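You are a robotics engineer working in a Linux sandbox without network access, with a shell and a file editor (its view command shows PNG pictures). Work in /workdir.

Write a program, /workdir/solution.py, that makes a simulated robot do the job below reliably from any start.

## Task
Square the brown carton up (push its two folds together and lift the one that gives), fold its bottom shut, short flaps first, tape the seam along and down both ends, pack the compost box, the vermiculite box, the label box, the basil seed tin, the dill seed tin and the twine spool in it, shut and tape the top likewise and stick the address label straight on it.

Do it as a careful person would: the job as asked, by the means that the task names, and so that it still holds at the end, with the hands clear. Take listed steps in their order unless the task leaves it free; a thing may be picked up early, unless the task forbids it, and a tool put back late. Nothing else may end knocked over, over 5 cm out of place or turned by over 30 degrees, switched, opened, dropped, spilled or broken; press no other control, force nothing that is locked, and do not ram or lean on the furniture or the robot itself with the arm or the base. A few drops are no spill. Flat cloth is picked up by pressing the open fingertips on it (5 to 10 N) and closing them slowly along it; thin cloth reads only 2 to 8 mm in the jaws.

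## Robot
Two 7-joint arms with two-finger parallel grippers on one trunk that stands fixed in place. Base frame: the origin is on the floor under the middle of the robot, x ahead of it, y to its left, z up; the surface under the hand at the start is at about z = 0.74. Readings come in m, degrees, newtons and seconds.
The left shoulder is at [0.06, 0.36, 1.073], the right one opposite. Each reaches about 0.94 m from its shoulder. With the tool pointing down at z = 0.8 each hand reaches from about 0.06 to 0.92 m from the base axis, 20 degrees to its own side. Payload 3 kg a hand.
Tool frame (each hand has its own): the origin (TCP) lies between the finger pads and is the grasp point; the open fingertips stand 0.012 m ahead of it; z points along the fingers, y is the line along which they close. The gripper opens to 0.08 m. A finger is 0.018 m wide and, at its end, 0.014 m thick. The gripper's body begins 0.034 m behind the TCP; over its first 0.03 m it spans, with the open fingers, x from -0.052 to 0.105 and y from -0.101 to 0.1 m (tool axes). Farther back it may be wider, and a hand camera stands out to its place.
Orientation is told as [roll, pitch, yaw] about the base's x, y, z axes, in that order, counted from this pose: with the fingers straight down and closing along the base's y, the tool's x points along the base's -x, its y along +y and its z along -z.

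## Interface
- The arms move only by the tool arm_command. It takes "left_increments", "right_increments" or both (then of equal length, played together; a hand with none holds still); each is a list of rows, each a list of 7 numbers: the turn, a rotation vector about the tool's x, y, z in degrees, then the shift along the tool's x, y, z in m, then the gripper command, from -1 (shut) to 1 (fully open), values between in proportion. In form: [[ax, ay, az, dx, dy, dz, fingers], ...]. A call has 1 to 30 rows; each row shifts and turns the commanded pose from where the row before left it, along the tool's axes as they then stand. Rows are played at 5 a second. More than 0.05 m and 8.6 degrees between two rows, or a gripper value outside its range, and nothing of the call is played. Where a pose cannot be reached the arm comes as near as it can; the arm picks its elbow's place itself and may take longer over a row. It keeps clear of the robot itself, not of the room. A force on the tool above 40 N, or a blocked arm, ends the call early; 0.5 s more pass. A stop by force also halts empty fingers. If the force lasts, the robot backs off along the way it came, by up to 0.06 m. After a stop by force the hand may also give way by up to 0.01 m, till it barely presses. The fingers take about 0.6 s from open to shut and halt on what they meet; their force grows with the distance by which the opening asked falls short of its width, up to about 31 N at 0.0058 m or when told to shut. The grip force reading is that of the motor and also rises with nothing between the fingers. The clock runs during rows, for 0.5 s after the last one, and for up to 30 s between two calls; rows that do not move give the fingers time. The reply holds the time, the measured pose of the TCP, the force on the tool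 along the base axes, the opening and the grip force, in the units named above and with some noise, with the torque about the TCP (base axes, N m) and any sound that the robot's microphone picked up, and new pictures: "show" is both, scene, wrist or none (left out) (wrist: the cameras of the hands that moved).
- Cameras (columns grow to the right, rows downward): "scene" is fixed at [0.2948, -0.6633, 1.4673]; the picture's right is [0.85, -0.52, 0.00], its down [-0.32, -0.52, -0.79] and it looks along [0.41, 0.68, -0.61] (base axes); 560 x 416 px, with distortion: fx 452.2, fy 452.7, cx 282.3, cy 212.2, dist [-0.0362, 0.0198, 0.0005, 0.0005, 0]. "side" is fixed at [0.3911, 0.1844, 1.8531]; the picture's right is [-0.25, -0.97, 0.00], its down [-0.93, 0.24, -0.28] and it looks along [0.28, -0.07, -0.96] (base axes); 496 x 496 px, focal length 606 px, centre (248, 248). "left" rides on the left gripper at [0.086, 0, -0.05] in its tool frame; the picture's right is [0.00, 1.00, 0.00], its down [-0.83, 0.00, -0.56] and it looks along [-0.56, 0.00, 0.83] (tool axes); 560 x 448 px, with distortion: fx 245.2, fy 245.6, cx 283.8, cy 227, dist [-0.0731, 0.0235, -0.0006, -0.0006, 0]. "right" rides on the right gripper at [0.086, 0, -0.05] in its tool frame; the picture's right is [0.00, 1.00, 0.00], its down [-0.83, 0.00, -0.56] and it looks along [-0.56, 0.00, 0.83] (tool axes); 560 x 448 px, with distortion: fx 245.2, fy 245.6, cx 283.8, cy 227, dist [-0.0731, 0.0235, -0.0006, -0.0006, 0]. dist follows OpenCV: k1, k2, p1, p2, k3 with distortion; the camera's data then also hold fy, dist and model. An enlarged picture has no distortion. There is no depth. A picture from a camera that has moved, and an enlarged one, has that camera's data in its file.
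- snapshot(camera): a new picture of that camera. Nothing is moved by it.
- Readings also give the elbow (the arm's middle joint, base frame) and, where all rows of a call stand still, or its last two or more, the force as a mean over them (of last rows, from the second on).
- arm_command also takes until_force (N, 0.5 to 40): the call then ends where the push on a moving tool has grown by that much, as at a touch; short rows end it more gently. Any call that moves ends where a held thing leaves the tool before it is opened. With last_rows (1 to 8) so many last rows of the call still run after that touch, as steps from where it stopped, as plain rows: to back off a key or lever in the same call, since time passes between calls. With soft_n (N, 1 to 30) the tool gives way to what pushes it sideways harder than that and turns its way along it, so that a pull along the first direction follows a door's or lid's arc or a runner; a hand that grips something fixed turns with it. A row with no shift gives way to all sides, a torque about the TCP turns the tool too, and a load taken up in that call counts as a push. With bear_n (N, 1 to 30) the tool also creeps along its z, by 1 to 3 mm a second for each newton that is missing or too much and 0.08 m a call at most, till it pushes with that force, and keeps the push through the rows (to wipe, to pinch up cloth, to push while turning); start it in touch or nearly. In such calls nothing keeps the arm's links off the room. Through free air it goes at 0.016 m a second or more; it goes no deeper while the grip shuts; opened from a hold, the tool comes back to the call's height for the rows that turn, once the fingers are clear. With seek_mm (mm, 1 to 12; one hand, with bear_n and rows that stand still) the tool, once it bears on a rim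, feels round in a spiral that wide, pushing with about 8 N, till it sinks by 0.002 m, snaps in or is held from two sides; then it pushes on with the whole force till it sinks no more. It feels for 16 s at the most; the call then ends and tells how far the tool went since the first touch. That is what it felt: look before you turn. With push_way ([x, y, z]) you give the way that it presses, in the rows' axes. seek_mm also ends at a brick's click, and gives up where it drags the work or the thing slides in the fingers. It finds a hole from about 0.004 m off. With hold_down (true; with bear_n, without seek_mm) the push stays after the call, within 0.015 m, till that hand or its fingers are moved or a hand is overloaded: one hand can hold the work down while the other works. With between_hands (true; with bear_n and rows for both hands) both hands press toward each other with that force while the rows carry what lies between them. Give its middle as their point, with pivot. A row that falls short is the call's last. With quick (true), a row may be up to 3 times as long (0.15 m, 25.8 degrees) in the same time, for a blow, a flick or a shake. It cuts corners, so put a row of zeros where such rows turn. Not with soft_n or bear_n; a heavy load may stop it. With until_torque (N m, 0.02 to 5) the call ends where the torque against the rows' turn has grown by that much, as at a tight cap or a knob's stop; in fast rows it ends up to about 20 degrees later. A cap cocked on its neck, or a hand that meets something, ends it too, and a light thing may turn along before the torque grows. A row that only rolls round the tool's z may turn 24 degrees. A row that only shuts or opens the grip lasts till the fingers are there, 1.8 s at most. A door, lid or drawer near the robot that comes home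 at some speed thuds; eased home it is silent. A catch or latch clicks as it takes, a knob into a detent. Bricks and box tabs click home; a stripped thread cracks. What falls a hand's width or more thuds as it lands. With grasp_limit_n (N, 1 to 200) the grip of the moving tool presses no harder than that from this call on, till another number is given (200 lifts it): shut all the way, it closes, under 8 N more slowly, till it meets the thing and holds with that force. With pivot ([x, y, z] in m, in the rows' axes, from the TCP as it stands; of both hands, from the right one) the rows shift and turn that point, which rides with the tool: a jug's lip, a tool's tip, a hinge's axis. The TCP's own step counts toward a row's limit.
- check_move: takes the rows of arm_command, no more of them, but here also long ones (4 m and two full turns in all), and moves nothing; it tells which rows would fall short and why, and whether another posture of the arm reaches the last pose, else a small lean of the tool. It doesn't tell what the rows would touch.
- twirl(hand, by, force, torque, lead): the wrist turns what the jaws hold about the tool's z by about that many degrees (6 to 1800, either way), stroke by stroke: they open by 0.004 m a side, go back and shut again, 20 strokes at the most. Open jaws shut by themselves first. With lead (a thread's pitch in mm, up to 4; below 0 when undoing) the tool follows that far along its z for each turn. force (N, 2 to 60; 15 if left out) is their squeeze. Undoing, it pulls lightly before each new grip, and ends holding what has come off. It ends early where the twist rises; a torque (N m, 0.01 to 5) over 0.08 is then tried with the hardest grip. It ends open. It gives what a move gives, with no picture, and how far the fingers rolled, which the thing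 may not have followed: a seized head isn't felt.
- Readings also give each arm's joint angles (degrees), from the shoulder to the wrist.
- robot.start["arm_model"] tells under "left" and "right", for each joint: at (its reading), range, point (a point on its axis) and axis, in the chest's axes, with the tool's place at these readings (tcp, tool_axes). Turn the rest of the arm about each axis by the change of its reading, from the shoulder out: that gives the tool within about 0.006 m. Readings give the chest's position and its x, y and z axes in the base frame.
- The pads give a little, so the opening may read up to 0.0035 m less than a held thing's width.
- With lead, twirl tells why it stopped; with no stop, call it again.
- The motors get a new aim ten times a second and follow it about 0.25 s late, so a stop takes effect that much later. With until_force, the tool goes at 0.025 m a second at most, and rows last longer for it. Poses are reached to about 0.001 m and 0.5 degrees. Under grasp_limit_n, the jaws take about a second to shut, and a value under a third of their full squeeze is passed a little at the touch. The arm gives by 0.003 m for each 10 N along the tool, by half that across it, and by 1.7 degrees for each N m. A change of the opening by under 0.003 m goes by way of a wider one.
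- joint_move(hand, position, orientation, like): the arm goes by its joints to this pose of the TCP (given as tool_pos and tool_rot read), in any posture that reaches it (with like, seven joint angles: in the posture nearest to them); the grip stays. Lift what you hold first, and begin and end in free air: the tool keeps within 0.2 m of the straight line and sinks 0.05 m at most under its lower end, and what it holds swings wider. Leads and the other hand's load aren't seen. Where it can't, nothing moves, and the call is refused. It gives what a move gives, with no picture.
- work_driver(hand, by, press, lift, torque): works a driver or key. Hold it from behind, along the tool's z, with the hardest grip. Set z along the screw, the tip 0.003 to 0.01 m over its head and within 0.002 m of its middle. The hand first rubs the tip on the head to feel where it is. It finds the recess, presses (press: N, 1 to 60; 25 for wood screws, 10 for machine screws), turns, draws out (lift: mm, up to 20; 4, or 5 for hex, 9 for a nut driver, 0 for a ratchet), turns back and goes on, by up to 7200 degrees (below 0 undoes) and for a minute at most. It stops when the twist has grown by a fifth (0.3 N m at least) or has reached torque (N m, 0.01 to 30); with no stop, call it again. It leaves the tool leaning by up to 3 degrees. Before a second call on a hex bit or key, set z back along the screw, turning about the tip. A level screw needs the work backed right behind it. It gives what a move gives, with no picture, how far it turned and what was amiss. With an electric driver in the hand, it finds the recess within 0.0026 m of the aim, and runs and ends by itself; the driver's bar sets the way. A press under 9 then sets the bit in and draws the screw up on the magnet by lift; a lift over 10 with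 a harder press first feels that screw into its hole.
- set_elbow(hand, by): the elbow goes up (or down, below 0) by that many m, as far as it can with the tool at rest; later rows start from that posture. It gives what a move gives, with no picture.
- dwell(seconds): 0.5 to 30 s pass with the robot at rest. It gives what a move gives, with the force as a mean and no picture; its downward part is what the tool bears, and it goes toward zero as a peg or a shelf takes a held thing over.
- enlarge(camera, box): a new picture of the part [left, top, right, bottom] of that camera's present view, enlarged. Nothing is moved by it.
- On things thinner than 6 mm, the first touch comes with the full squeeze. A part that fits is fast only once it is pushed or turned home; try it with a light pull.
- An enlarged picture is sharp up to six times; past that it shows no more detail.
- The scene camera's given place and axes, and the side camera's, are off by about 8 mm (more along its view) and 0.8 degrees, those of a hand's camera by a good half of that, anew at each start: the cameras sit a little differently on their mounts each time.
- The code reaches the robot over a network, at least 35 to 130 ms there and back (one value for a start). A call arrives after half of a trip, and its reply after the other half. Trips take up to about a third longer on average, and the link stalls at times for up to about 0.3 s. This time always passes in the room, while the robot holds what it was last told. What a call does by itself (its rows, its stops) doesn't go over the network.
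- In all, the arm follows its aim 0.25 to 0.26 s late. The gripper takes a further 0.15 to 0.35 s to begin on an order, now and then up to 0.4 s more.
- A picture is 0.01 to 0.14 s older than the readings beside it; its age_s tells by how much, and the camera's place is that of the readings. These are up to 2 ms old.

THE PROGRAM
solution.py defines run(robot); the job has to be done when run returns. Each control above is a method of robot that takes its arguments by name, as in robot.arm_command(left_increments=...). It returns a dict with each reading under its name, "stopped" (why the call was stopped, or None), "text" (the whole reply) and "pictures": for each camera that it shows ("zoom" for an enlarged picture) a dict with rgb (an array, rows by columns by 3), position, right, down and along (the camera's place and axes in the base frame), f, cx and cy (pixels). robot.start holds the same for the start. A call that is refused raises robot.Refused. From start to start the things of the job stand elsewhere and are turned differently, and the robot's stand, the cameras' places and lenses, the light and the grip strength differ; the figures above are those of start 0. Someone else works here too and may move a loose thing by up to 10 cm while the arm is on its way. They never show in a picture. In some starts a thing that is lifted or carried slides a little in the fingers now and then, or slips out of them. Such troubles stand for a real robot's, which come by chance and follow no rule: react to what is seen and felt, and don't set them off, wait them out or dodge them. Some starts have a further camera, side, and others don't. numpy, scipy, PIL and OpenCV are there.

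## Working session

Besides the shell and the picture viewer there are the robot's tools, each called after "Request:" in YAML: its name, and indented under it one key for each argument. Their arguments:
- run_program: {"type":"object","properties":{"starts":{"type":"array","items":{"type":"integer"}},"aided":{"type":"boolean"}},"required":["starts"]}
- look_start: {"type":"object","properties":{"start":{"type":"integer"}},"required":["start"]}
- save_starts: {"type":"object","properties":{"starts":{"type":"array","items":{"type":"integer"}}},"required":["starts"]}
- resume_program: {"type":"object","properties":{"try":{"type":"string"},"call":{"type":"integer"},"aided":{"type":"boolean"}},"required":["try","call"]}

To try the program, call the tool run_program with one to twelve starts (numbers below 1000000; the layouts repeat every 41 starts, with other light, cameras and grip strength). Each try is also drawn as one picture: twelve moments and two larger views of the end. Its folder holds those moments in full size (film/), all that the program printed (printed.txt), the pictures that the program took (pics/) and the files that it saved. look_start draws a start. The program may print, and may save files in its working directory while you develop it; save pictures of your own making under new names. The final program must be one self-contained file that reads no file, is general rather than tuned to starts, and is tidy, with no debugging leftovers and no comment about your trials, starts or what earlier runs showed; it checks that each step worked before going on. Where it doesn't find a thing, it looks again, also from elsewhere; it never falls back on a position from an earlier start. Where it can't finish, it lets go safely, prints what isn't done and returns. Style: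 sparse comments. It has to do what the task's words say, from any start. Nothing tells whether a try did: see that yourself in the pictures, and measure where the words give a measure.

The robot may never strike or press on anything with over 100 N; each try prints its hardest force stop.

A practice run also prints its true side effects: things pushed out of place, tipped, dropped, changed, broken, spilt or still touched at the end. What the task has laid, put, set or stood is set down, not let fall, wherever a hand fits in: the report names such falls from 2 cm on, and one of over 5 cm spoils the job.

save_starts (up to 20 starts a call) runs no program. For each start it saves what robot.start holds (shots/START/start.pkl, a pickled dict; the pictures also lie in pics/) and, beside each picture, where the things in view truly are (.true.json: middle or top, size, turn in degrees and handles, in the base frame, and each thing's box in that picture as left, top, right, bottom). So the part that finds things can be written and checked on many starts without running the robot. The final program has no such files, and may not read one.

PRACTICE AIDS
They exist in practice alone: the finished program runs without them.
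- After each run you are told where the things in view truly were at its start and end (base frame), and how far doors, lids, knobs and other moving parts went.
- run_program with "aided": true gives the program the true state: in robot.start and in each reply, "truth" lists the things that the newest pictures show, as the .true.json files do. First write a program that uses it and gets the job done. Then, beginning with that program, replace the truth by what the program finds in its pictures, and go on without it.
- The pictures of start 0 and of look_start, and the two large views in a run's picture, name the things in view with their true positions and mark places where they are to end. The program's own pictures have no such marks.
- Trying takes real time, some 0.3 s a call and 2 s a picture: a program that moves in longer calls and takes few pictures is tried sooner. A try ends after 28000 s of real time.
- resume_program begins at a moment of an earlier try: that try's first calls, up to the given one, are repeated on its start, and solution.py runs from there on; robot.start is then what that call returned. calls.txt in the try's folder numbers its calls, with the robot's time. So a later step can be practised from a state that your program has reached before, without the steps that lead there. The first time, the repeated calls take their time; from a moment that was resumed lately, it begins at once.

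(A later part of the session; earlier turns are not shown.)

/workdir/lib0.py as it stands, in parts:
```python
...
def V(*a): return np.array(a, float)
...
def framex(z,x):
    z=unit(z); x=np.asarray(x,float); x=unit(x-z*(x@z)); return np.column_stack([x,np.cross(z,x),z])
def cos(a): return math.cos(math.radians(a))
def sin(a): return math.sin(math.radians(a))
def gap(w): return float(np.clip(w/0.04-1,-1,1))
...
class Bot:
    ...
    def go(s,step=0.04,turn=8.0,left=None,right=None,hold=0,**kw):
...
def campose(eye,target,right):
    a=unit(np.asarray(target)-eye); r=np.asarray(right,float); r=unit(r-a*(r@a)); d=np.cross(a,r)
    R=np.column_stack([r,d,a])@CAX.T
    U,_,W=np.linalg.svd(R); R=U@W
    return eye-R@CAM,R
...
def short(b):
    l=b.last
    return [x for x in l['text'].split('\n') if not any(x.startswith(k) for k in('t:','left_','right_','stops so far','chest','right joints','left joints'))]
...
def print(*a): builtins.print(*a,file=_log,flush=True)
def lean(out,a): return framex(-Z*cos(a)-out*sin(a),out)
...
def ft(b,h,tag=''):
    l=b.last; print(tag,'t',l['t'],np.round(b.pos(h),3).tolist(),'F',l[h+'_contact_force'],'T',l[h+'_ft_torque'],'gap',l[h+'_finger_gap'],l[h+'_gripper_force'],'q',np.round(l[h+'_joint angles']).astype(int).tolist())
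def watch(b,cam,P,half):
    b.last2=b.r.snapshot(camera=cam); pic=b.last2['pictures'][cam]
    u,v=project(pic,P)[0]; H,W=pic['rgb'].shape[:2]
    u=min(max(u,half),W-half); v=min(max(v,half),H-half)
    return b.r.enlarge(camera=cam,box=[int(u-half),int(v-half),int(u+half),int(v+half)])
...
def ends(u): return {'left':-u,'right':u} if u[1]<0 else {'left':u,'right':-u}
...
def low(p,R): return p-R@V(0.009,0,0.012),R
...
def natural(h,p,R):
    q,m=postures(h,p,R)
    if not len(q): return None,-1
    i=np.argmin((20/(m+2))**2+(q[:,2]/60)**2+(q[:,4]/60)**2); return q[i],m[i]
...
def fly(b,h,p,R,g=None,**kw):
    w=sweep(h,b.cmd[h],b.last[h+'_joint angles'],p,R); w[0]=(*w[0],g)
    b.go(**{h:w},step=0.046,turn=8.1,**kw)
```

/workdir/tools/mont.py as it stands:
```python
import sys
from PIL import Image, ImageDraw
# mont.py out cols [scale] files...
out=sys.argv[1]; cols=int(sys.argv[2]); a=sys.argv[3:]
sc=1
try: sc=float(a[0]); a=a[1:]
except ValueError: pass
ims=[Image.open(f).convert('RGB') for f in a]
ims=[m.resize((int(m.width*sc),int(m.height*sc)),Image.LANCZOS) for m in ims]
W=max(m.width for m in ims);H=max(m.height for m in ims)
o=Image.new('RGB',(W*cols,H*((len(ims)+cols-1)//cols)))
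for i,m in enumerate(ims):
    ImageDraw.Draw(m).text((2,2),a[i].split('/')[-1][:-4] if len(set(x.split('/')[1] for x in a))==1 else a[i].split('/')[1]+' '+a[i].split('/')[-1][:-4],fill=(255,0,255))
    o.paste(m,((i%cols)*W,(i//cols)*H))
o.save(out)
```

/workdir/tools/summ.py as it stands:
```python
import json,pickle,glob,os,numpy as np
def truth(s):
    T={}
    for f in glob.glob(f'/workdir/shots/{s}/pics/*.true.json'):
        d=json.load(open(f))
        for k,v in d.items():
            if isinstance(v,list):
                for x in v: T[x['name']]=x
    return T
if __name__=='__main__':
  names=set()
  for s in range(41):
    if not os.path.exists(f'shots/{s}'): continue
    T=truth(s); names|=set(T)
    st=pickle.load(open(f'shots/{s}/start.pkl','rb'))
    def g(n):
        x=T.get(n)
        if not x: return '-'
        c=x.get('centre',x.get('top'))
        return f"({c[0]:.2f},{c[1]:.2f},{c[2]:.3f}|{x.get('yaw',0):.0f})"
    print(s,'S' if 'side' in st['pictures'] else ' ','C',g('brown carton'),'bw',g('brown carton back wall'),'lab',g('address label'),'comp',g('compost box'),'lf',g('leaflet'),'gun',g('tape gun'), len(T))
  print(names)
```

```bash
cd /workdir; d=$(ls -d runs/*|tail -1); cut -c1-190 $d/log.txt | grep -v "heard: rip"; tail -1 $d/calls.txt; cp exp.py tmp/exp_top.py; python3 tools/mont.py tmp/a.png 2 $(ls $d/pics/*zoom.png | tail -4)
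```

```text
beside t 631.9 | l [0.509, -0.007, 0.859] F[-0.3, -2.4, 2.1] g0.0802 | r [0.352, -0.185, 0.844] F[1.4, -0.3, 0.2] g0.0298
folded t 641.5 | l [0.508, -0.006, 0.858] F[0.1, 0.7, 0.2] g0.0802 | r [0.46, -0.109, 0.861] F[-2.6, -2.1, 7.1] g0.0298
   truth C[0.524, 0.011, 0.794] yaw-53.0 tilt91 btf=88.7 bw=90.3 fbf=89.3 ftf=-74.0 ltf=89.6 rbf=89.6 rtf=89.6 rw=89.7
A off t 643.8 | l [0.574, 0.044, 0.953] F[-0.2, -0.4, -0.7] g0.0802 | r [0.461, -0.109, 0.86] F[-2.7, -0.9, 6.7] g0.0298
beside t 646.7 | l [0.592, 0.079, 0.845] F[0.5, -0.3, 1.0] g0.0305 | r [0.461, -0.109, 0.86] F[-1.3, -0.3, 6.5] g0.0298
folded t 654.6 | l [0.482, 0.002, 0.862] F[0.2, -1.6, 5.5] g0.0305 | r [0.461, -0.109, 0.86] F[0.0, 2.0, 6.0] g0.0298
   truth C[0.523, 0.011, 0.794] yaw-53.0 tilt91 btf=89.7 bw=90.3 fbf=89.3 ftf=87.9 ltf=89.7 lw=89.7 rtf=89.7 rw=89.7
   truth C[0.523, 0.011, 0.794] yaw-53.0 tilt91 bbf=89.3 btf=89.6 bw=90.3 ftf=24.0 ltf=89.7 rbf=89.6 rtf=89.7 rw=89.7
catch t 661.1 [0.455, 0.05, 0.973] F [0.3, -0.5, -0.6] T [-0.02, 0.03, -0.01] gap 0.0799 0.0 q [16, -5, 27, 149, 53, 10, -61]
caught t 665.2 | l [0.418, 0.023, 0.867] F[0.1, -1.2, 5.0] g0.08 | r [0.461, -0.109, 0.86] F[-1.2, 2.8, 6.2] g0.0298
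held t 667.6 | l [0.418, 0.023, 0.86] F[-2.0, 0.0, 13.8] g0.0795 | r [0.461, -0.109, 0.86] F[0.2, 0.8, 5.3] g0.0298
   truth C[0.522, 0.011, 0.794] yaw-53.0 tilt90 btf=90.2 bw=90.3 ftf=90.2 lbf=89.6 ltf=89.9 lw=89.7 rtf=89.9 rw=89.7
   truth C[0.522, 0.011, 0.793] yaw-53.0 tilt90 btf=90.0 bw=90.3 fbf=89.3 ftf=90.0 lbf=89.6 ltf=89.7 lw=89.7 rtf=89.7
{'name': 'brown carton inside', 'top': [0.462, -0.035, 0.749], 'size': [0.198, 0.138], 'yaw': -53.0}
[ 0.45913008 -0.03302199  0.7945    ]
grip t 677.4 [0.571, -0.386, 0.772] F [-0.2, 0.8, -0.1] T [0.19, -0.18, 0.08] gap 0.0221 30.9 q [-54, 52, 58, 124, -83, 68, -27]
   steer right [-86, 75, 88, 136, -106, 14, 44] margin 18 20 685.5
near 688.0 roller [-0.2421, -0.0001, -0.0495, -14.9658] Fs,n,z [ 0.4 -0.2 -0.5] Tn 0.04 [-82, 88, 78, 137, -138, 19, 61] [-1.2  0.7 15.3]
touch 690.0 roller [-0.2336, -0.0001, -0.0504, -14.6585] Fs,n,z [-1.7  0.   0.2] Tn -0.18 [-81, 86, 78, 138, -141, 19, 66] [-0.8  0.9  7.3]
d -0.0033705566088062435
press 691.9 roller [-0.2316, 0.0005, -0.053, -13.8809] Fs,n,z [-5.1  0.3 -0.9] Tn -0.81 [-81, 86, 78, 138, -143, 21, 66] [-1.4  1.   8.4]
   ! ['heard: snap, rip, rip']
wall 694.7 roller [-0.231, 0.001, -0.0082, -14.0534] Fs,n,z [-4.  -0.1 -0.7] Tn -0.77 [-82, 82, 84, 140, -135, 20, 65] [-0.6  1.5  9. ]
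edge 697.5 roller [-0.2197, 0.0008, 0.0129, -14.3947] Fs,n,z [-7.4  0.2  8.6] Tn -0.5 [-82, 81, 87, 141, -132, 22, 66] [-0.8  1.4  2.8]
bear 699.0 roller [-0.213, -0.0001, 0.0145, -15.9328] Fs,n,z [-2.1  0.2  5.3] Tn 0.3 [-82, 81, 86, 141, -132, 21, 67] [ 0.4 -0.3  1.7]
65 703.0 roller [-0.1529, 0.0016, 0.0142, -16.0595] Fs,n,z [ 0.2 -0.1  4.4] Tn 0.38 [-78, 85, 88, 146, -138, 30, 74] [ 0.2 -0.1  1.6]
   truth C[0.522, 0.012, 0.793] yaw-53.0 tilt90 btf=89.7 bw=90.3 ftf=89.6 lbf=89.7 ltf=89.7 lw=89.7 rtf=89.7
   ! off left 0.0045
press t 711.3 [0.513, 0.004, 0.86] F [-4.2, 3.3, 16.0] T [0.07, 0.12, -0.04] gap 0.0801 0.1 q [15, 32, 16, 110, 27, 59, -133]
top0.09 714.1 roller [-0.1289, -0.0007, 0.014, -8.1798] Fs,n,z [-0.4 -0.1  6.8] Tn 0.5 [-74, 82, 93, 150, -141, 41, 76] [-4.9  2.3 16. ]
top0.12 717.5 roller [-0.1024, -0.0, 0.014, 2.5835] Fs,n,z [-0.7  1.2  6.8] Tn 0.15 [-66, 77, 98, 153, -142, 53, 78] [-4.2  1.3 17.2]
top0.15 721.2 roller [-0.0722, 0.0, 0.0136, 14.6692] Fs,n,z [-0.8  0.8  6.8] Tn -0.08 [-54, 69, 102, 153, -139, 67, 80] [-3.8  2.4 16.5]
top0.18 724.8 roller [-0.0404, 0.0001, 0.0128, 25.8563] Fs,n,z [-0.3  0.   6.1] Tn -0.22 [-38, 60, 101, 150, -135, 79, 80] [-3.8  3.3 15.3]
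top0.21 728.5 roller [-0.0111, 0.0001, 0.0121, 38.3092] Fs,n,z [0.7 0.2 7.1] Tn -0.23 [-20, 51, 95, 144, -130, 89, 78] [-4.3  3.5 14.7]
E2 0.002 0.011 730.7 roller [0.0006, 0.0002, 0.0107, 44.3392] Fs,n,z [0.8 0.7 3.3] Tn 0.06 [-10, 48, 90, 140, -128, 93, 77] [-3.6  1.2 14.5]
E2 0.008 0.008 732.8 roller [0.0069, -0.0005, 0.0061, 51.0185] Fs,n,z [-0.6 -1.3 -0.4] Tn 0.24 [0, 47, 83, 136, -127, 97, 74] [-3.7  2.  15.4]
E2 0.0115 0.001 735.0 roller [0.0113, -0.0005, 0.0008, 59.3453] Fs,n,z [3.9 0.5 3.6] Tn 0.17 [11, 48, 75, 132, -128, 102, 70] [-3.7  0.6 15. ]
E2 0.0105 -0.008 736.8 roller [0.013, -0.0004, -0.0133, 63.1032] Fs,n,z [ 5.  -0.3 -0.9] Tn 0.82 [17, 49, 70, 130, -128, 104, 69] [-1.4 -0.2 15.7]
E2 0.008 -0.012 738.0 roller [0.0115, -0.0005, -0.017, 62.9724] Fs,n,z [ 6.2  0.2 -0.3] Tn 0.87 [16, 49, 70, 130, -129, 104, 70] [-1.9 -0.4 15.5]
E2 0.007 -0.03 739.9 roller [0.0103, 0.0002, -0.0352, 62.9724] Fs,n,z [ 6.2 -0.7  0.8] Tn 0.85 [18, 52, 68, 130, -130, 105, 71] [-2.  -1.1 14.8]
E2 0.007 -0.058 741.9 roller [0.0102, -0.0, -0.0645, 62.9724] Fs,n,z [ 5.6 -0.3 -0.1] Tn 0.9 [21, 54, 64, 129, -132, 106, 73] [-1.6 -1.1 14.8]
   ! ['heard: snap']
   steer right [-90, 22, 102, 121, -45, 79, -55] margin 23 52 761.1
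   truth C[0.522, 0.01, 0.793] yaw-53.0 tilt90 btf=89.6 bw=90.3 ftf=89.7 rbf=89.7 rtf=89.7 rw=89.7
357 774.0 s enlarge
```

View /workdir/tmp/a.png

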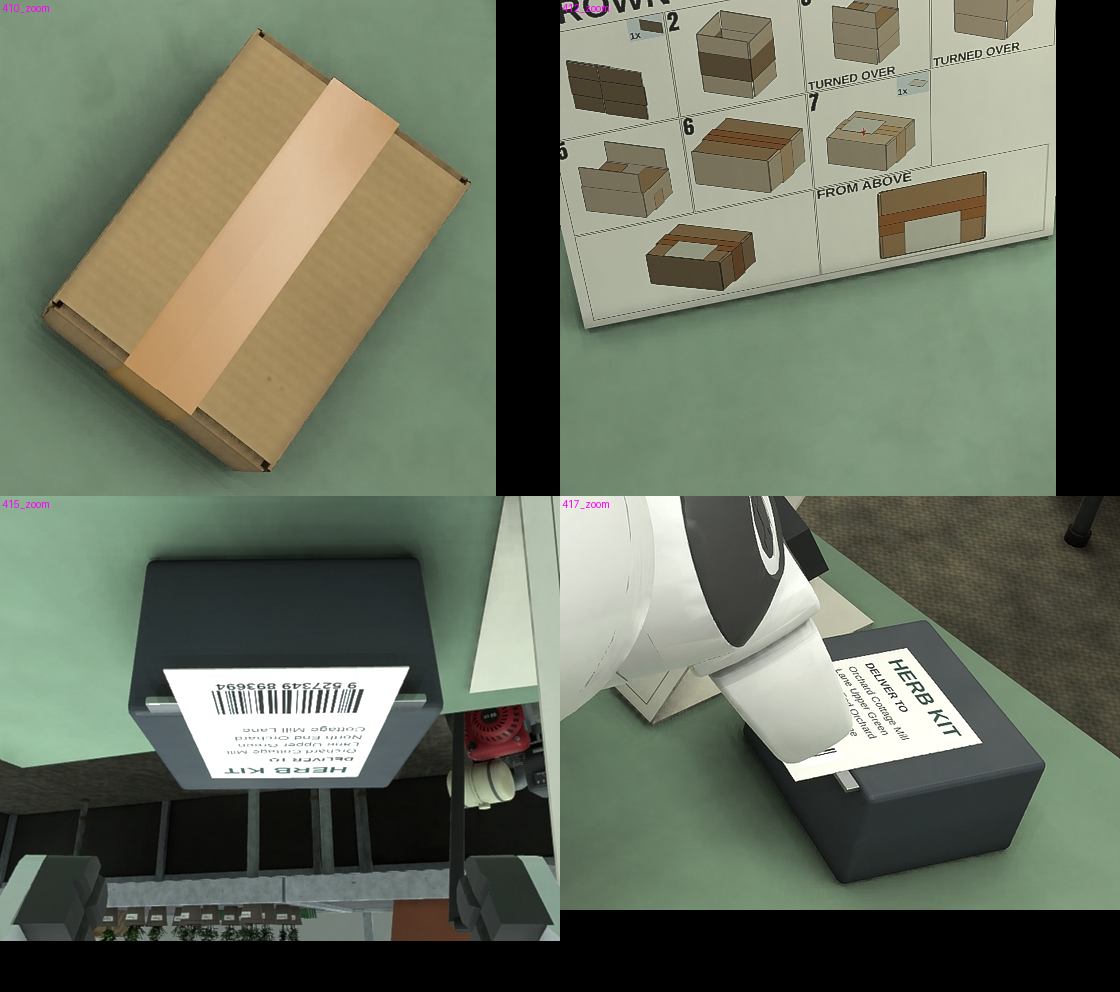

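```bash
cd /workdir
cat > exp.py <<'EOF'
def run(robot):
    b=Bot(robot); h='right'
    O=V(0.461,-0.035,0.7935); u=V(cos(-53),sin(-53),0); s=-u; n=np.cross(s,Z); top=O+.0545*Z
    b.go(right=[(b.cmd[h][0]+V(-.1,0,.12),None)])
    for k,o in ends(u).items():
        E=O+.1085*o; fly(b,k,*campose(E+.17*o+.16*Z,E,np.cross(o,Z))); watch(b,k,E,90)
    fly(b,'left',O+.2*s+.25*Z,lean(s,20))
    L=V(.89,-.315,.815); a=V(cos(-18),sin(-18),0); lat=np.cross(Z,a)
    def pinch(T,a,al,side=-1):
        R=framex(a*cos(al)-Z*sin(al),side*np.cross(Z,a)); return T-.012*R[:,2],R
    T=L-.043*a
    fly(b,h,*pinch(T-.05*a+.12*Z,a,45),gap(.03)); b.go(right=[pinch(T-.04*a,a,45)]); b.go(right=[pinch(T,a,45)],step=.01,hold=2); ft(b,h,'at'); watch(b,h,T,90)
    b.go(right=[(None,None,-1)],hold=5); ft(b,h,'pinched'); watch(b,h,T+.02*a,110)
    for dx,dz in ((.0,.015),(.005,.04),(.01,.07),(.0,.11),(-.04,.15)):
        b.go(right=[pinch(T+dx*a+dz*Z,a,45)],step=.01,hold=2); ft(b,h,'peel')
        if dz in(.04,.15): t=watch(b,'side',T+.04*a+dz*.5*Z,60)['truth']; print([x for x in t if 'label' in x['name'] and 'box' not in x['name']])
    watch(b,h,T-.02*a+.12*Z,150)
    F=top+.036*n+.057*s
    fly(b,h,*pinch(F+.14*Z+.0*u,s,90)); ft(b,h,'hang'); t=watch(b,h,F+.08*Z,150)['truth']; print([x for x in t if 'address' in x['name']])
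    watch(b,'left',F+.08*Z,120)
EOF
cat lib0.py exp.py > solution.py; python3 - <<'EOF'
import sys; sys.path.insert(0,'/workdir')
from lib0 import *
from builtins import print
O=V(0.461,-0.035,0.7935); u=V(cos(-53),sin(-53),0); s=-u; n=np.cross(s,Z); top=O+.0545*Z
L=V(.89,-.315,.815); a=V(cos(-18),sin(-18),0)
def pinch(T,a,al,side=-1):
        R=framex(a*cos(al)-Z*sin(al),side*np.cross(Z,a)); return T-.012*R[:,2],R
F=top+.036*n+.057*s
for sd in (1,-1):
  for P in (pinch(L-.043*a,a,45,sd),pinch(L-.043*a+.11*Z,a,45,sd),pinch(F+.1*Z,s,90,sd),pinch(F+.1*u+.01*Z,s,45,sd)): print(sd,natural('right',*P))
for k,o in ends(u).items():
    E=O+.1085*o; P=campose(E+.17*o+.16*Z,E,np.cross(o,Z)); print(P[0],P[1][:,2],natural(k,*P))
EOF
```

```text
1 (array([ 38.30884525,  63.96037238, -34.68540601,  88.91530181,
        46.3958122 ,  -1.91915777,  92.        ]), np.float64(27.0))
1 (array([ 44.64253825,  52.73802382, -43.2676872 ,  95.4974681 ,
        40.33806432,   5.60969114,  95.        ]), np.float64(24.0))
1 (array([ 43.29682944,   9.4767945 ,   1.49108427, 123.96240348,
        -0.33805489,  46.56445072,   8.        ]), np.float64(75.05639478724848))
1 (array([ -1.12217607,  28.88380186,  24.75941265, 117.68406757,
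        39.04036633,  55.99818184, -43.        ]), np.float64(70.1161981401946))
-1 (array([ 32.61764734,  59.57543755, -33.07296551,  93.44036225,
         0.81943777,  -5.09073841, -49.        ]), np.float64(27.909261588512276))
-1 (array([ 33.59428066,  45.38524019, -34.06856075,  98.44118527,
        -6.38285558,   2.1712533 , -49.        ]), np.float64(35.17125330128437))
-1 (array([  43.29682944,    9.4767945 ,    1.49108427,  123.96240348,
         -0.33805489,   46.56445072, -172.        ]), np.float64(37.0))
-1 (array([ -43.05515011,   62.8591722 ,   68.86664593,  119.37924632,
        -19.1448384 ,   48.74301804, -184.        ]), np.float64(25.0))
[0.35044385 0.11171296 0.9233368 ] [ 0.13049087 -0.17316723 -0.97620963] (array([ 23.3794948 , -17.02721113,  21.29966223, 165.69563349,
        24.59942219,  19.39239744, -31.        ]), np.float64(12.456549769649541))
[ 0.57155615 -0.18171296  0.9233368 ] [-0.13049087  0.17316723 -0.97620963] (array([  12.93842925,   12.84757647,    3.59134976,  124.70985171,
         14.79478569,   47.87723441, -121.        ]), np.float64(73.93522243051831))
```

Request:
resume_program:
  try: "runs/039_start0"
  call: 357
  aided: true

```text
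start 0: the program ran to its end; ended at 809 s after 32 calls; force stops 0; side effects: kit label is still touched; twine spool was let fall 2 cm into its place; picture: runs/040_start0/film.png
truly, at the start (base frame, m): brown carton middle [0.634, 0.004, 0.742], turned -86.0 degrees; compost box middle [0.635, 0.193, 0.76], turned 109.0 degrees; brown carton inside top [0.589, 0.001, 0.818], turned -86.0 degrees; vermiculite box middle [0.852, 0.389, 0.758], turned -154.0 degrees; label box middle [0.634, 0.453, 0.75], turned -50.0 degrees; basil seed tin middle [0.6, 0.285, 0.752], turned -125.0 degrees; dill seed tin middle [0.766, 0.424, 0.752], turned 13.0 degrees; twine spool middle [0.725, 0.318, 0.76], turned -132.0 degrees; address label middle [0.89, -0.315, 0.815], turned -108.0 degrees; brown carton back wall middle [0.644, -0.146, 0.751], turned to 178.0 degrees (shut 90.0, open 0.0); brown carton back bottom flap middle [0.555, -0.151, 0.751], turned to 0.0 degrees (shut 90.0, open 0.0); brown carton right wall middle [0.646, -0.176, 0.744], turned to 2.0 degrees (shut 90.0, open 0.0); brown carton right bottom flap middle [0.561, -0.181, 0.744], turned to -0.0 degrees (shut 90.0, open 0.0); brown carton back top flap middle [0.732, -0.14, 0.751], turned to 0.0 degrees (shut 90.0, open 0.0); brown carton right top flap middle [0.73, -0.17, 0.744], turned to -0.0 degrees (shut 90.0, open 0.0); brown carton front bottom flap middle [0.545, -0.002, 0.742], turned to 0.0 degrees (shut 90.0, open 0.0)
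truly, at the end (base frame, m): brown carton middle [0.522, 0.01, 0.793], turned -53.0 degrees; address label middle [0.457, 0.032, 0.941], turned 37.0 degrees; brown carton left top flap middle [0.42, 0.018, 0.84], turned to 89.7 degrees (shut 90.0, open 0.0); brown carton front top flap middle [0.492, -0.013, 0.844], turned to 89.7 degrees (shut 90.0, open 0.0); brown carton back top flap middle [0.43, -0.06, 0.843], turned to 89.6 degrees (shut 90.0, open 0.0); brown carton right top flap middle [0.502, -0.092, 0.84], turned to 89.7 degrees (shut 90.0, open 0.0); brown carton left wall middle [0.397, 0.049, 0.793], turned to 89.7 degrees (shut 90.0, open 0.0); brown carton back wall middle [0.4, -0.083, 0.792], turned to 90.3 degrees (shut 90.0, open 0.0); brown carton right wall middle [0.526, -0.122, 0.793], turned to 89.7 degrees (shut 90.0, open 0.0)
truly, parts that move: brown carton back wall turns from 90 (shut) to 0 (open) degrees: 178 at the start, 90.3 to 178 on the way, 90.3 at the end; brown carton back bottom flap turns from 90 (shut) to 0 (open) degrees: 0 at the start, 0 to 89.7 on the way, 89.7 at the end; brown carton right wall turns from 90 (shut) to 0 (open) degrees: 2 at the start, 2 to 89.7 on the way, 89.7 at the end; brown carton right bottom flap turns from 90 (shut) to 0 (open) degrees: -0 at the start, -0 to 89.7 on the way, 89.7 at the end; brown carton back top flap turns from 90 (shut) to 0 (open) degrees: 0 at the start, -75.3 to 90.2 on the way, 89.6 at the end; brown carton right top flap turns from 90 (shut) to 0 (open) degrees: -0 at the start, -0 to 89.9 on the way, 89.7 at the end; brown carton front bottom flap turns from 90 (shut) to 0 (open) degrees: 0 at the start, 0 to 0 on the way, 0 at the end; brown carton front top flap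 turns from 90 (shut) to 0 (open) degrees: -74.1 at the start, -74.1 to 90.2 on the way, 89.7 at the end
```

```bash
cd /workdir; d=$(ls -d runs/*|tail -1); cut -c1-230 $d/log.txt; tail -1 $d/calls.txt; python3 tools/mont.py tmp/a.png 3 0.75 $(ls $d/pics/*zoom.png | tail -9)
```

```text
at t 790.4 [0.841, -0.299, 0.824] F [0.9, -0.1, -0.1] T [0.0, -0.01, 0.05] gap 0.0303 0.0 q [-30, 64, 45, 86, -113, 38, 5]
pinched t 793.1 [0.841, -0.298, 0.833] F [-4.6, 1.4, 13.8] T [-0.16, -0.39, -0.04] gap 0.0039 31.8 q [-30, 62, 45, 86, -114, 38, 6]
peel t 794.8 [0.843, -0.299, 0.842] F [4.2, 0.2, 4.3] T [-0.05, -0.24, 0.03] gap 0.0002 30.5 q [-30, 62, 46, 86, -112, 38, 5]
peel t 796.4 [0.847, -0.301, 0.864] F [1.0, -0.5, -0.5] T [0.02, 0.01, 0.0] gap 0.0002 29.6 q [-31, 60, 48, 86, -109, 39, 1]
[{'name': 'address label', 'centre': [0.895, -0.317, 0.839], 'size': [0.076, 0.114, 0.0], 'yaw': -108.0, 'tilt': 24, 'foot_top_z': [0.815, 0.863]}, {'name': 'label feeder', 'centre': [0.916, -0.322, 0.777], 'size': [0.12, 0.118, 0
peel t 798.5 [0.852, -0.302, 0.894] F [-0.5, 0.2, 0.3] T [0.0, 0.0, 0.02] gap 0.0002 30.0 q [-32, 58, 49, 87, -105, 39, -2]
peel t 800.5 [0.842, -0.299, 0.934] F [0.4, -0.7, -1.0] T [0.0, 0.0, -0.01] gap 0.0002 30.4 q [-35, 54, 52, 91, -102, 40, -4]
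peel t 802.7 [0.803, -0.287, 0.974] F [-0.5, -1.3, -0.2] T [0.01, -0.02, -0.05] gap 0.0002 30.1 q [-39, 44, 55, 100, -98, 40, -1]
[{'name': 'address label', 'centre': [0.837, -0.298, 0.928], 'size': [0.076, 0.114, 0.0], 'yaw': -108.0, 'tilt': 55, 'foot_top_z': [0.883, 0.973]}, {'name': 'label feeder', 'centre': [0.916, -0.322, 0.777], 'size': [0.12, 0.118, 0
hang t 808.1 [0.456, 0.032, 1.0] F [-0.5, 0.4, 0.2] T [0.02, 0.01, 0.03] gap 0.0002 30.0 q [-32, 52, 91, 118, -55, 73, -136]
[{'name': 'address label', 'centre': [0.457, 0.032, 0.941], 'size': [0.076, 0.114, 0.0], 'yaw': 37.0, 'tilt': 90, 'foot_top_z': [0.883, 0.998]}]
389 808.7 s enlarge
```

View /workdir/tmp/a.png

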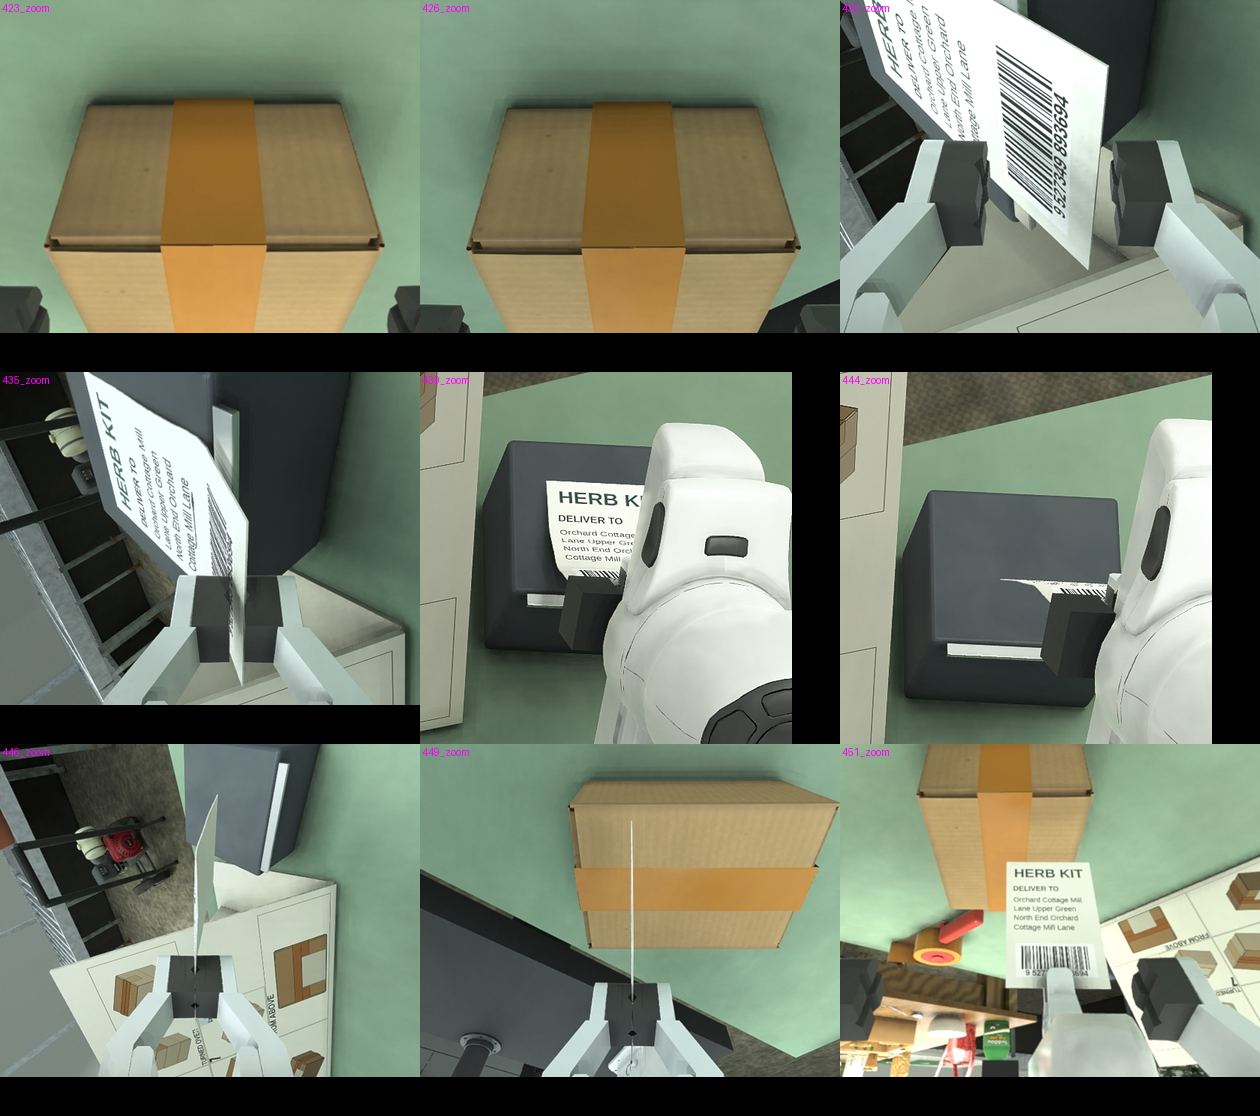

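```bash
cd /workdir
cat > exp.py <<'EOF'
def run(robot):
    b=Bot(robot); h='right'
    O=V(0.461,-0.035,0.7935); u=V(cos(-53),sin(-53),0); s=-u; n=np.cross(s,Z); top=O+.054*Z
    def pinch(T,a,al,side=-1):
        R=framex(a*cos(al)-Z*sin(al),side*np.cross(Z,a)); return T-.012*R[:,2],R
    def lab(cam,P,half):
        t=watch(b,cam,P,half)['truth']; print([(np.round([(V(*x['centre'])-top)@k for k in(u,n,Z)],3).tolist(),x['yaw'],x['tilt'],x['foot_top_z']) for x in t if 'address' in x['name']])
    F=top+.036*n+.057*s; Ln=.105
    def arc(th):
        al=max(th,45); r=Ln*(1-math.radians(al-th)**2/10); return pinch(F+r*(cos(th)*u+sin(th)*Z),s,al)
    b.go(right=[(arc(75)[0]+.02*Z,arc(75)[1])]); b.go(right=[arc(75)],step=.004,hold=2); ft(b,h,'touch'); lab(h,F+.05*Z,150)
    b.go(right=[arc(t) for t in range(70,29,-5)],hold=2); ft(b,h,'30'); lab(h,F+.05*u,150)
    b.go(right=[arc(t) for t in (25,20,15,10,7.5)],hold=2); ft(b,h,'7'); lab(h,F+.05*u,150)
    R=lean(s,25); H=top+.036*n
    b.go(left=[(*low(H+.04*s+.05*Z,R),gap(.03)),low(H+.04*s+.008*Z,R)]); b.go(left=[low(H+.04*s-.003*Z,R)],step=.004,hold=3); ft(b,'left','press'); lab(h,F+.05*u,150)
    p,Q=b.cmd[h]
    b.go(right=[(p+.004*Z,Q,gap(.012))],hold=5); ft(b,h,'open'); lab(h,F+.09*u,110)
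    for d in (.01,.02,.04):
        b.go(right=[(p+.004*Z+d*u,Q)],step=.004,hold=2); ft(b,h,'back'); print(short(b)); lab(h,F+.09*u,110)
    b.go(right=[(p+.1*Z+.12*u,Q)])
    for d in (.047,.025,.005,-.015,-.035,-.05):
        b.go(left=[(b.cmd['left'][0]+.015*Z,None),low(H+d*s+.01*Z,R)]); b.go(left=[low(H+d*s-.003*Z,R)],step=.005,hold=2); ft(b,'left','dab')
    b.go(left=[(b.cmd['left'][0]+.03*Z,None),(V(.4,.35,1.05),None)]); lab('side',top,90)
    fly(b,h,*campose(H+.15*u+.1*Z,H,np.cross(u,Z))); lab(h,H,110)
EOF
cat lib0.py exp.py > solution.py
```

```text
(no output)
```

Request:
resume_program:
  try: "runs/040_start0"
  call: 389
  aided: true

```text
start 0: the program ran to its end; ended at 856 s after 45 calls; force stops 0; side effects: twine spool was let fall 2 cm into its place; picture: runs/041_start0/film.png
truly, at the start (base frame, m): brown carton middle [0.634, 0.004, 0.742], turned -86.0 degrees; compost box middle [0.635, 0.193, 0.76], turned 109.0 degrees; brown carton inside top [0.589, 0.001, 0.818], turned -86.0 degrees; vermiculite box middle [0.852, 0.389, 0.758], turned -154.0 degrees; label box middle [0.634, 0.453, 0.75], turned -50.0 degrees; basil seed tin middle [0.6, 0.285, 0.752], turned -125.0 degrees; dill seed tin middle [0.766, 0.424, 0.752], turned 13.0 degrees; twine spool middle [0.725, 0.318, 0.76], turned -132.0 degrees; address label middle [0.89, -0.315, 0.815], turned -108.0 degrees; brown carton back wall middle [0.644, -0.146, 0.751], turned to 178.0 degrees (shut 90.0, open 0.0); brown carton back bottom flap middle [0.555, -0.151, 0.751], turned to 0.0 degrees (shut 90.0, open 0.0); brown carton right wall middle [0.646, -0.176, 0.744], turned to 2.0 degrees (shut 90.0, open 0.0); brown carton right bottom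 flap middle [0.561, -0.181, 0.744], turned to -0.0 degrees (shut 90.0, open 0.0); brown carton back top flap middle [0.732, -0.14, 0.751], turned to 0.0 degrees (shut 90.0, open 0.0); brown carton right top flap middle [0.73, -0.17, 0.744], turned to -0.0 degrees (shut 90.0, open 0.0); brown carton front bottom flap middle [0.545, -0.002, 0.742], turned to 0.0 degrees (shut 90.0, open 0.0)
truly, at the end (base frame, m): brown carton middle [0.522, 0.01, 0.793], turned -53.0 degrees; address label middle [0.492, -0.016, 0.846], turned 37.0 degrees; brown carton right top flap middle [0.502, -0.092, 0.84], turned to 89.7 degrees (shut 90.0, open 0.0); brown carton front top flap middle [0.491, -0.013, 0.844], turned to 89.7 degrees (shut 90.0, open 0.0); brown carton back top flap middle [0.43, -0.06, 0.844], turned to 89.5 degrees (shut 90.0, open 0.0); brown carton left top flap middle [0.419, 0.018, 0.84], turned to 89.7 degrees (shut 90.0, open 0.0); brown carton right wall middle [0.525, -0.122, 0.793], turned to 89.7 degrees (shut 90.0, open 0.0); brown carton back wall middle [0.4, -0.083, 0.792], turned to 90.3 degrees (shut 90.0, open 0.0); brown carton left wall middle [0.396, 0.048, 0.793], turned to 89.7 degrees (shut 90.0, open 0.0); leaflet middle [0.944, -0.013, 0.873], turned -93.0 degrees; red tape gun middle [0.585, -0.43, 0.769], turned -95.0 degrees
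truly, parts that move: brown carton back wall turns from 90 (shut) to 0 (open) degrees: 178 at the start, 90.3 to 178 on the way, 90.3 at the end; brown carton back bottom flap turns from 90 (shut) to 0 (open) degrees: 0 at the start, 0 to 0 on the way, 0 at the end; brown carton right wall turns from 90 (shut) to 0 (open) degrees: 2 at the start, 2 to 89.7 on the way, 89.7 at the end; brown carton right bottom flap turns from 90 (shut) to 0 (open) degrees: -0 at the start, -0 to -0 on the way, -0 at the end; brown carton back top flap turns from 90 (shut) to 0 (open) degrees: 0 at the start, 0 to 89.6 on the way, 89.5 at the end; brown carton right top flap turns from 90 (shut) to 0 (open) degrees: -0 at the start, -0 to 89.7 on the way, 89.7 at the end; brown carton front bottom flap turns from 90 (shut) to 0 (open) degrees: 0 at the start, 0 to 89.7 on the way, 89.7 at the end; brown carton front top flap turns from 90 (shut) to 0 (open) degrees: 89.7 at the start, 89.7 to 89.7 on the way, 89.7 at the end
```

```bash
cd /workdir; d=$(ls -d runs/*|tail -1); cut -c1-150 $d/log.txt; tail -1 $d/calls.txt; cp exp.py tmp/exp_label.py; python3 tools/mont.py tmp/a.png 4 0.55 $(ls $d/pics/*zoom.png | tail -10)
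```

```text
touch t 811.8 [0.473, 0.009, 0.961] F [0.6, 1.1, -0.5] T [0.04, 0.0, -0.03] gap 0.0002 30.2 q [-39, 62, 88, 121, -54, 65, -143]
[([-0.04, 0.036, 0.055], 37.0, 79, [0.847, 0.959])]
30 t 814.9 [0.514, -0.046, 0.909] F [-0.2, 0.8, 0.5] T [-0.02, -0.01, -0.02] gap 0.0002 29.9 q [-50, 81, 82, 118, -42, 60, -165]
[([-0.008, 0.036, 0.028], 37.0, 32, [0.846, 0.907])]
7 t 817.3 [0.522, -0.054, 0.873] F [1.2, 0.1, 8.7] T [0.08, 0.25, -0.03] gap 0.0002 30.3 q [-49, 83, 78, 117, -43, 59, -168]
[([-0.001, 0.037, 0.01], 37.0, 0, [0.845, 0.872])]
press t 821.8 [0.469, 0.017, 0.861] F [0.2, 0.1, 3.4] T [-0.02, 0.01, -0.01] gap 0.0301 0.2 q [17, 18, 26, 144, 21, -5, -35]
[([-0.001, 0.037, 0.01], 37.0, 0, [0.845, 0.872])]
open t 823.9 [0.52, -0.054, 0.874] F [-0.1, -0.1, 0.3] T [-0.01, 0.02, -0.01] gap 0.0123 0.0 q [-49, 83, 78, 117, -44, 59, -168]
[([0.0, 0.037, 0.009], 37.0, 0, [0.845, 0.868])]
back t 825.8 [0.526, -0.061, 0.874] F [-0.8, 0.2, -0.7] T [0.0, 0.0, -0.02] gap 0.0123 0.1 q [-50, 83, 78, 117, -43, 60, -169]
[]
[([0.002, 0.037, 0.006], 37.0, 0, [0.845, 0.862])]
back t 827.7 [0.533, -0.07, 0.874] F [-0.5, 0.0, 0.4] T [0.01, 0.0, 0.02] gap 0.0123 0.1 q [-50, 83, 78, 116, -43, 61, -170]
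[]
[([0.004, 0.037, -0.002], 37.0, 0, [0.845, 0.848])]
back t 830.0 [0.544, -0.086, 0.874] F [-0.4, -0.1, -0.3] T [-0.02, 0.01, 0.01] gap 0.0123 0.1 q [-51, 83, 79, 114, -42, 63, -171]
[]
[([0.004, 0.037, -0.002], 37.0, 0, [0.845, 0.848])]
dab t 834.4 [0.465, 0.022, 0.861] F [1.0, -0.4, 5.2] T [-0.01, 0.06, -0.03] gap 0.0301 0.2 q [15, 18, 27, 145, 22, -6, -36]
dab t 837.8 [0.478, 0.006, 0.86] F [0.8, 0.3, 5.4] T [-0.03, 0.05, -0.05] gap 0.0299 0.0 q [20, 19, 22, 142, 20, -4, -34]
dab t 840.6 [0.49, -0.01, 0.861] F [1.3, 0.6, 3.1] T [-0.03, 0.01, 0.01] gap 0.0299 0.1 q [25, 21, 18, 138, 19, -2, -32]
dab t 843.3 [0.503, -0.027, 0.861] F [0.1, 0.0, 2.0] T [0.0, 0.03, -0.01] gap 0.0299 0.1 q [28, 23, 14, 134, 17, -1, -30]
dab t 846.1 [0.514, -0.042, 0.861] F [0.9, -0.4, 2.7] T [0.01, 0.01, 0.01] gap 0.0299 0.1 q [31, 25, 12, 130, 16, 1, -28]
dab t 848.8 [0.523, -0.054, 0.861] F [-0.5, 1.4, 3.1] T [-0.01, 0.05, -0.01] gap 0.0299 0.0 q [33, 26, 10, 128, 15, 2, -26]
[([0.003, 0.036, -0.002], 37.0, 0, [0.845, 0.846])]
[([0.003, 0.036, -0.002], 37.0, 0, [0.845, 0.846])]
434 855.6 s enlarge
```

View /workdir/tmp/a.png

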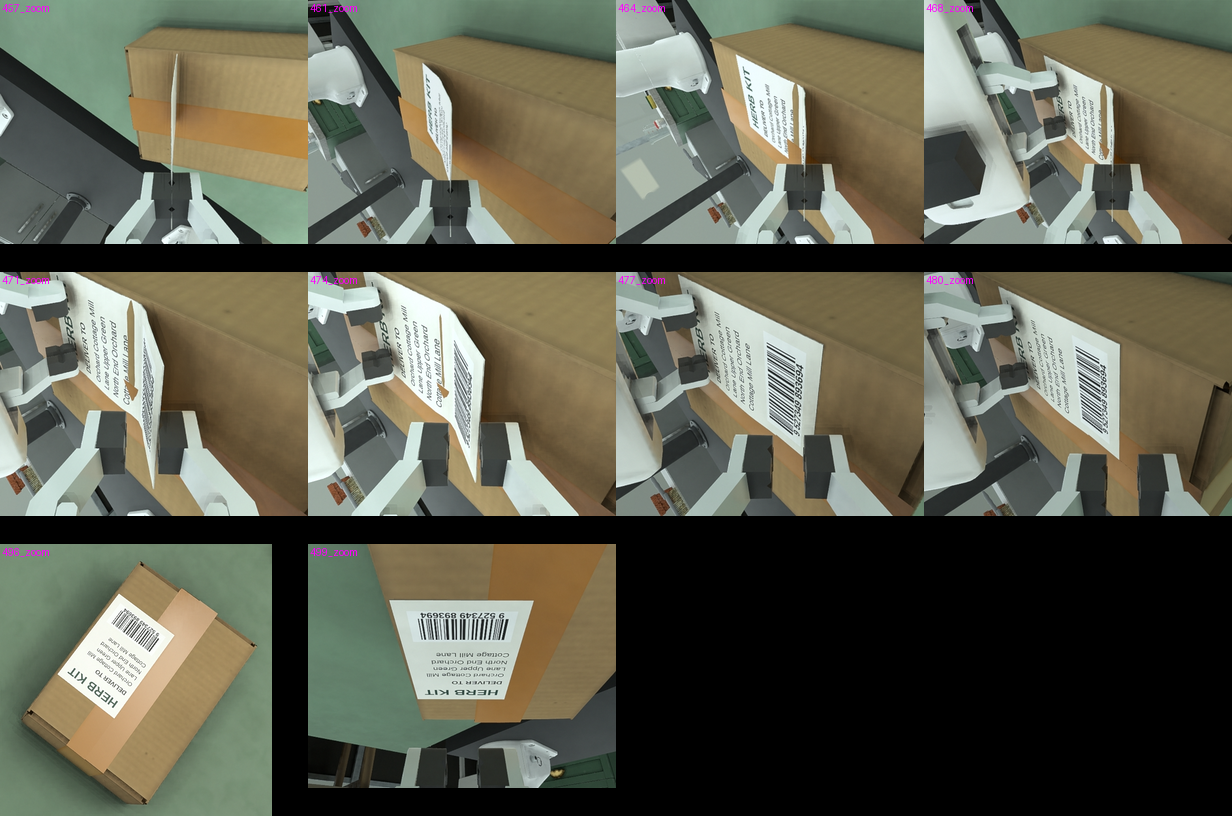

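```bash
cd /workdir
cat tmp/lay.py | head -50; python3 - <<'EOF'
from tools.summ import *
import numpy as np
for s in list(range(44))+[82,83]:
    T=truth(s)
    def g(n):
        x=T.get(n)
        if not x: return '-'
        c=x.get('centre',x.get('top')); return f"({c[0]:.2f},{c[1]:.2f}|{x.get('yaw',0):.0f})"
    c=T['brown carton']; 
    print(s,'z',c['foot_top_z'][0],'C',g('brown carton'),'gun',g('red tape gun'),'lab',g('address label'),'lf',g('leaflet'))
EOF
```

```text
import sys; sys.path.insert(0,'/workdir/tools')
from summ import truth
import numpy as np, cv2
def draw(ss,fn):
    S=600; im=np.full((int(1.4*S),int(1.1*S),3),255,np.uint8)
    px=lambda p:(int(p[0]*S),int((0.7-p[1])*S))
    for k in range(0,12):
        cv2.line(im,px((k/10,-.7)),px((k/10,.7)),(225,225,225)); cv2.putText(im,str(k/10),px((k/10,-.69)),0,.35,(0,0,0))
    for k in range(-7,8):
        cv2.line(im,px((0,k/10)),px((1.1,k/10)),(225,225,225)); cv2.putText(im,str(k/10),px((0,k/10)),0,.35,(0,0,0))
    for s in ss:
        T=truth(s)
        for n,x in T.items():
            if 'size' not in x or 'centre' not in x: continue
            c=np.array(x['centre'][:2]); a=np.radians(x['yaw']); u=np.array([np.cos(a),np.sin(a)]); v=np.array([-u[1],u[0]]); L,W=x['size'][:2]
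            col=(0,140,0)
            if n=='brown carton': c=c+0.075*u; L,W=.36,.25; col=(120,200,240)
            if 'gun' in n: col=(0,0,255)
            if 'address' in n: col=(200,0,0)
            if 'leaflet' in n: col=(130,130,130)
            cv2.polylines(im,[np.array([px(c+i*L/2*u+j*W/2*v) for i,j in((1,1),(1,-1),(-1,-1),(-1,1))])],True,col,1)
    return im
fl=(1,19,31,33)
cv2.imwrite('tmp/a.png',np.hstack([draw([s for s in range(41) if s not in fl],''),draw(fl,'')]))
0 z 0.74 C (0.63,0.00|-86) gun - lab (0.89,-0.32|-108) lf -
1 z 0.74 C (0.69,0.10|92) gun - lab (0.46,0.45|110) lf (0.39,0.08|92)Traceback (most recent call last):
  File "<stdin>", line 9, in <module>
KeyError: 'brown carton'
```

```bash
cd /workdir; python3 tmp/lay.py; python3 tools/mont.py tmp/b.png 4 0.6 $(for s in 1 19 31 33; do echo shots/$s/pics/000_scene.png; done) $(for s in 1 19 31 33; do ls shots/$s/pics/000_side.png 2>/dev/null || echo shots/$s/pics/000_left.png; done) $(for s in 1 19 31 33; do echo shots/$s/pics/000_right.png; done)
```

```text
(no output)
```

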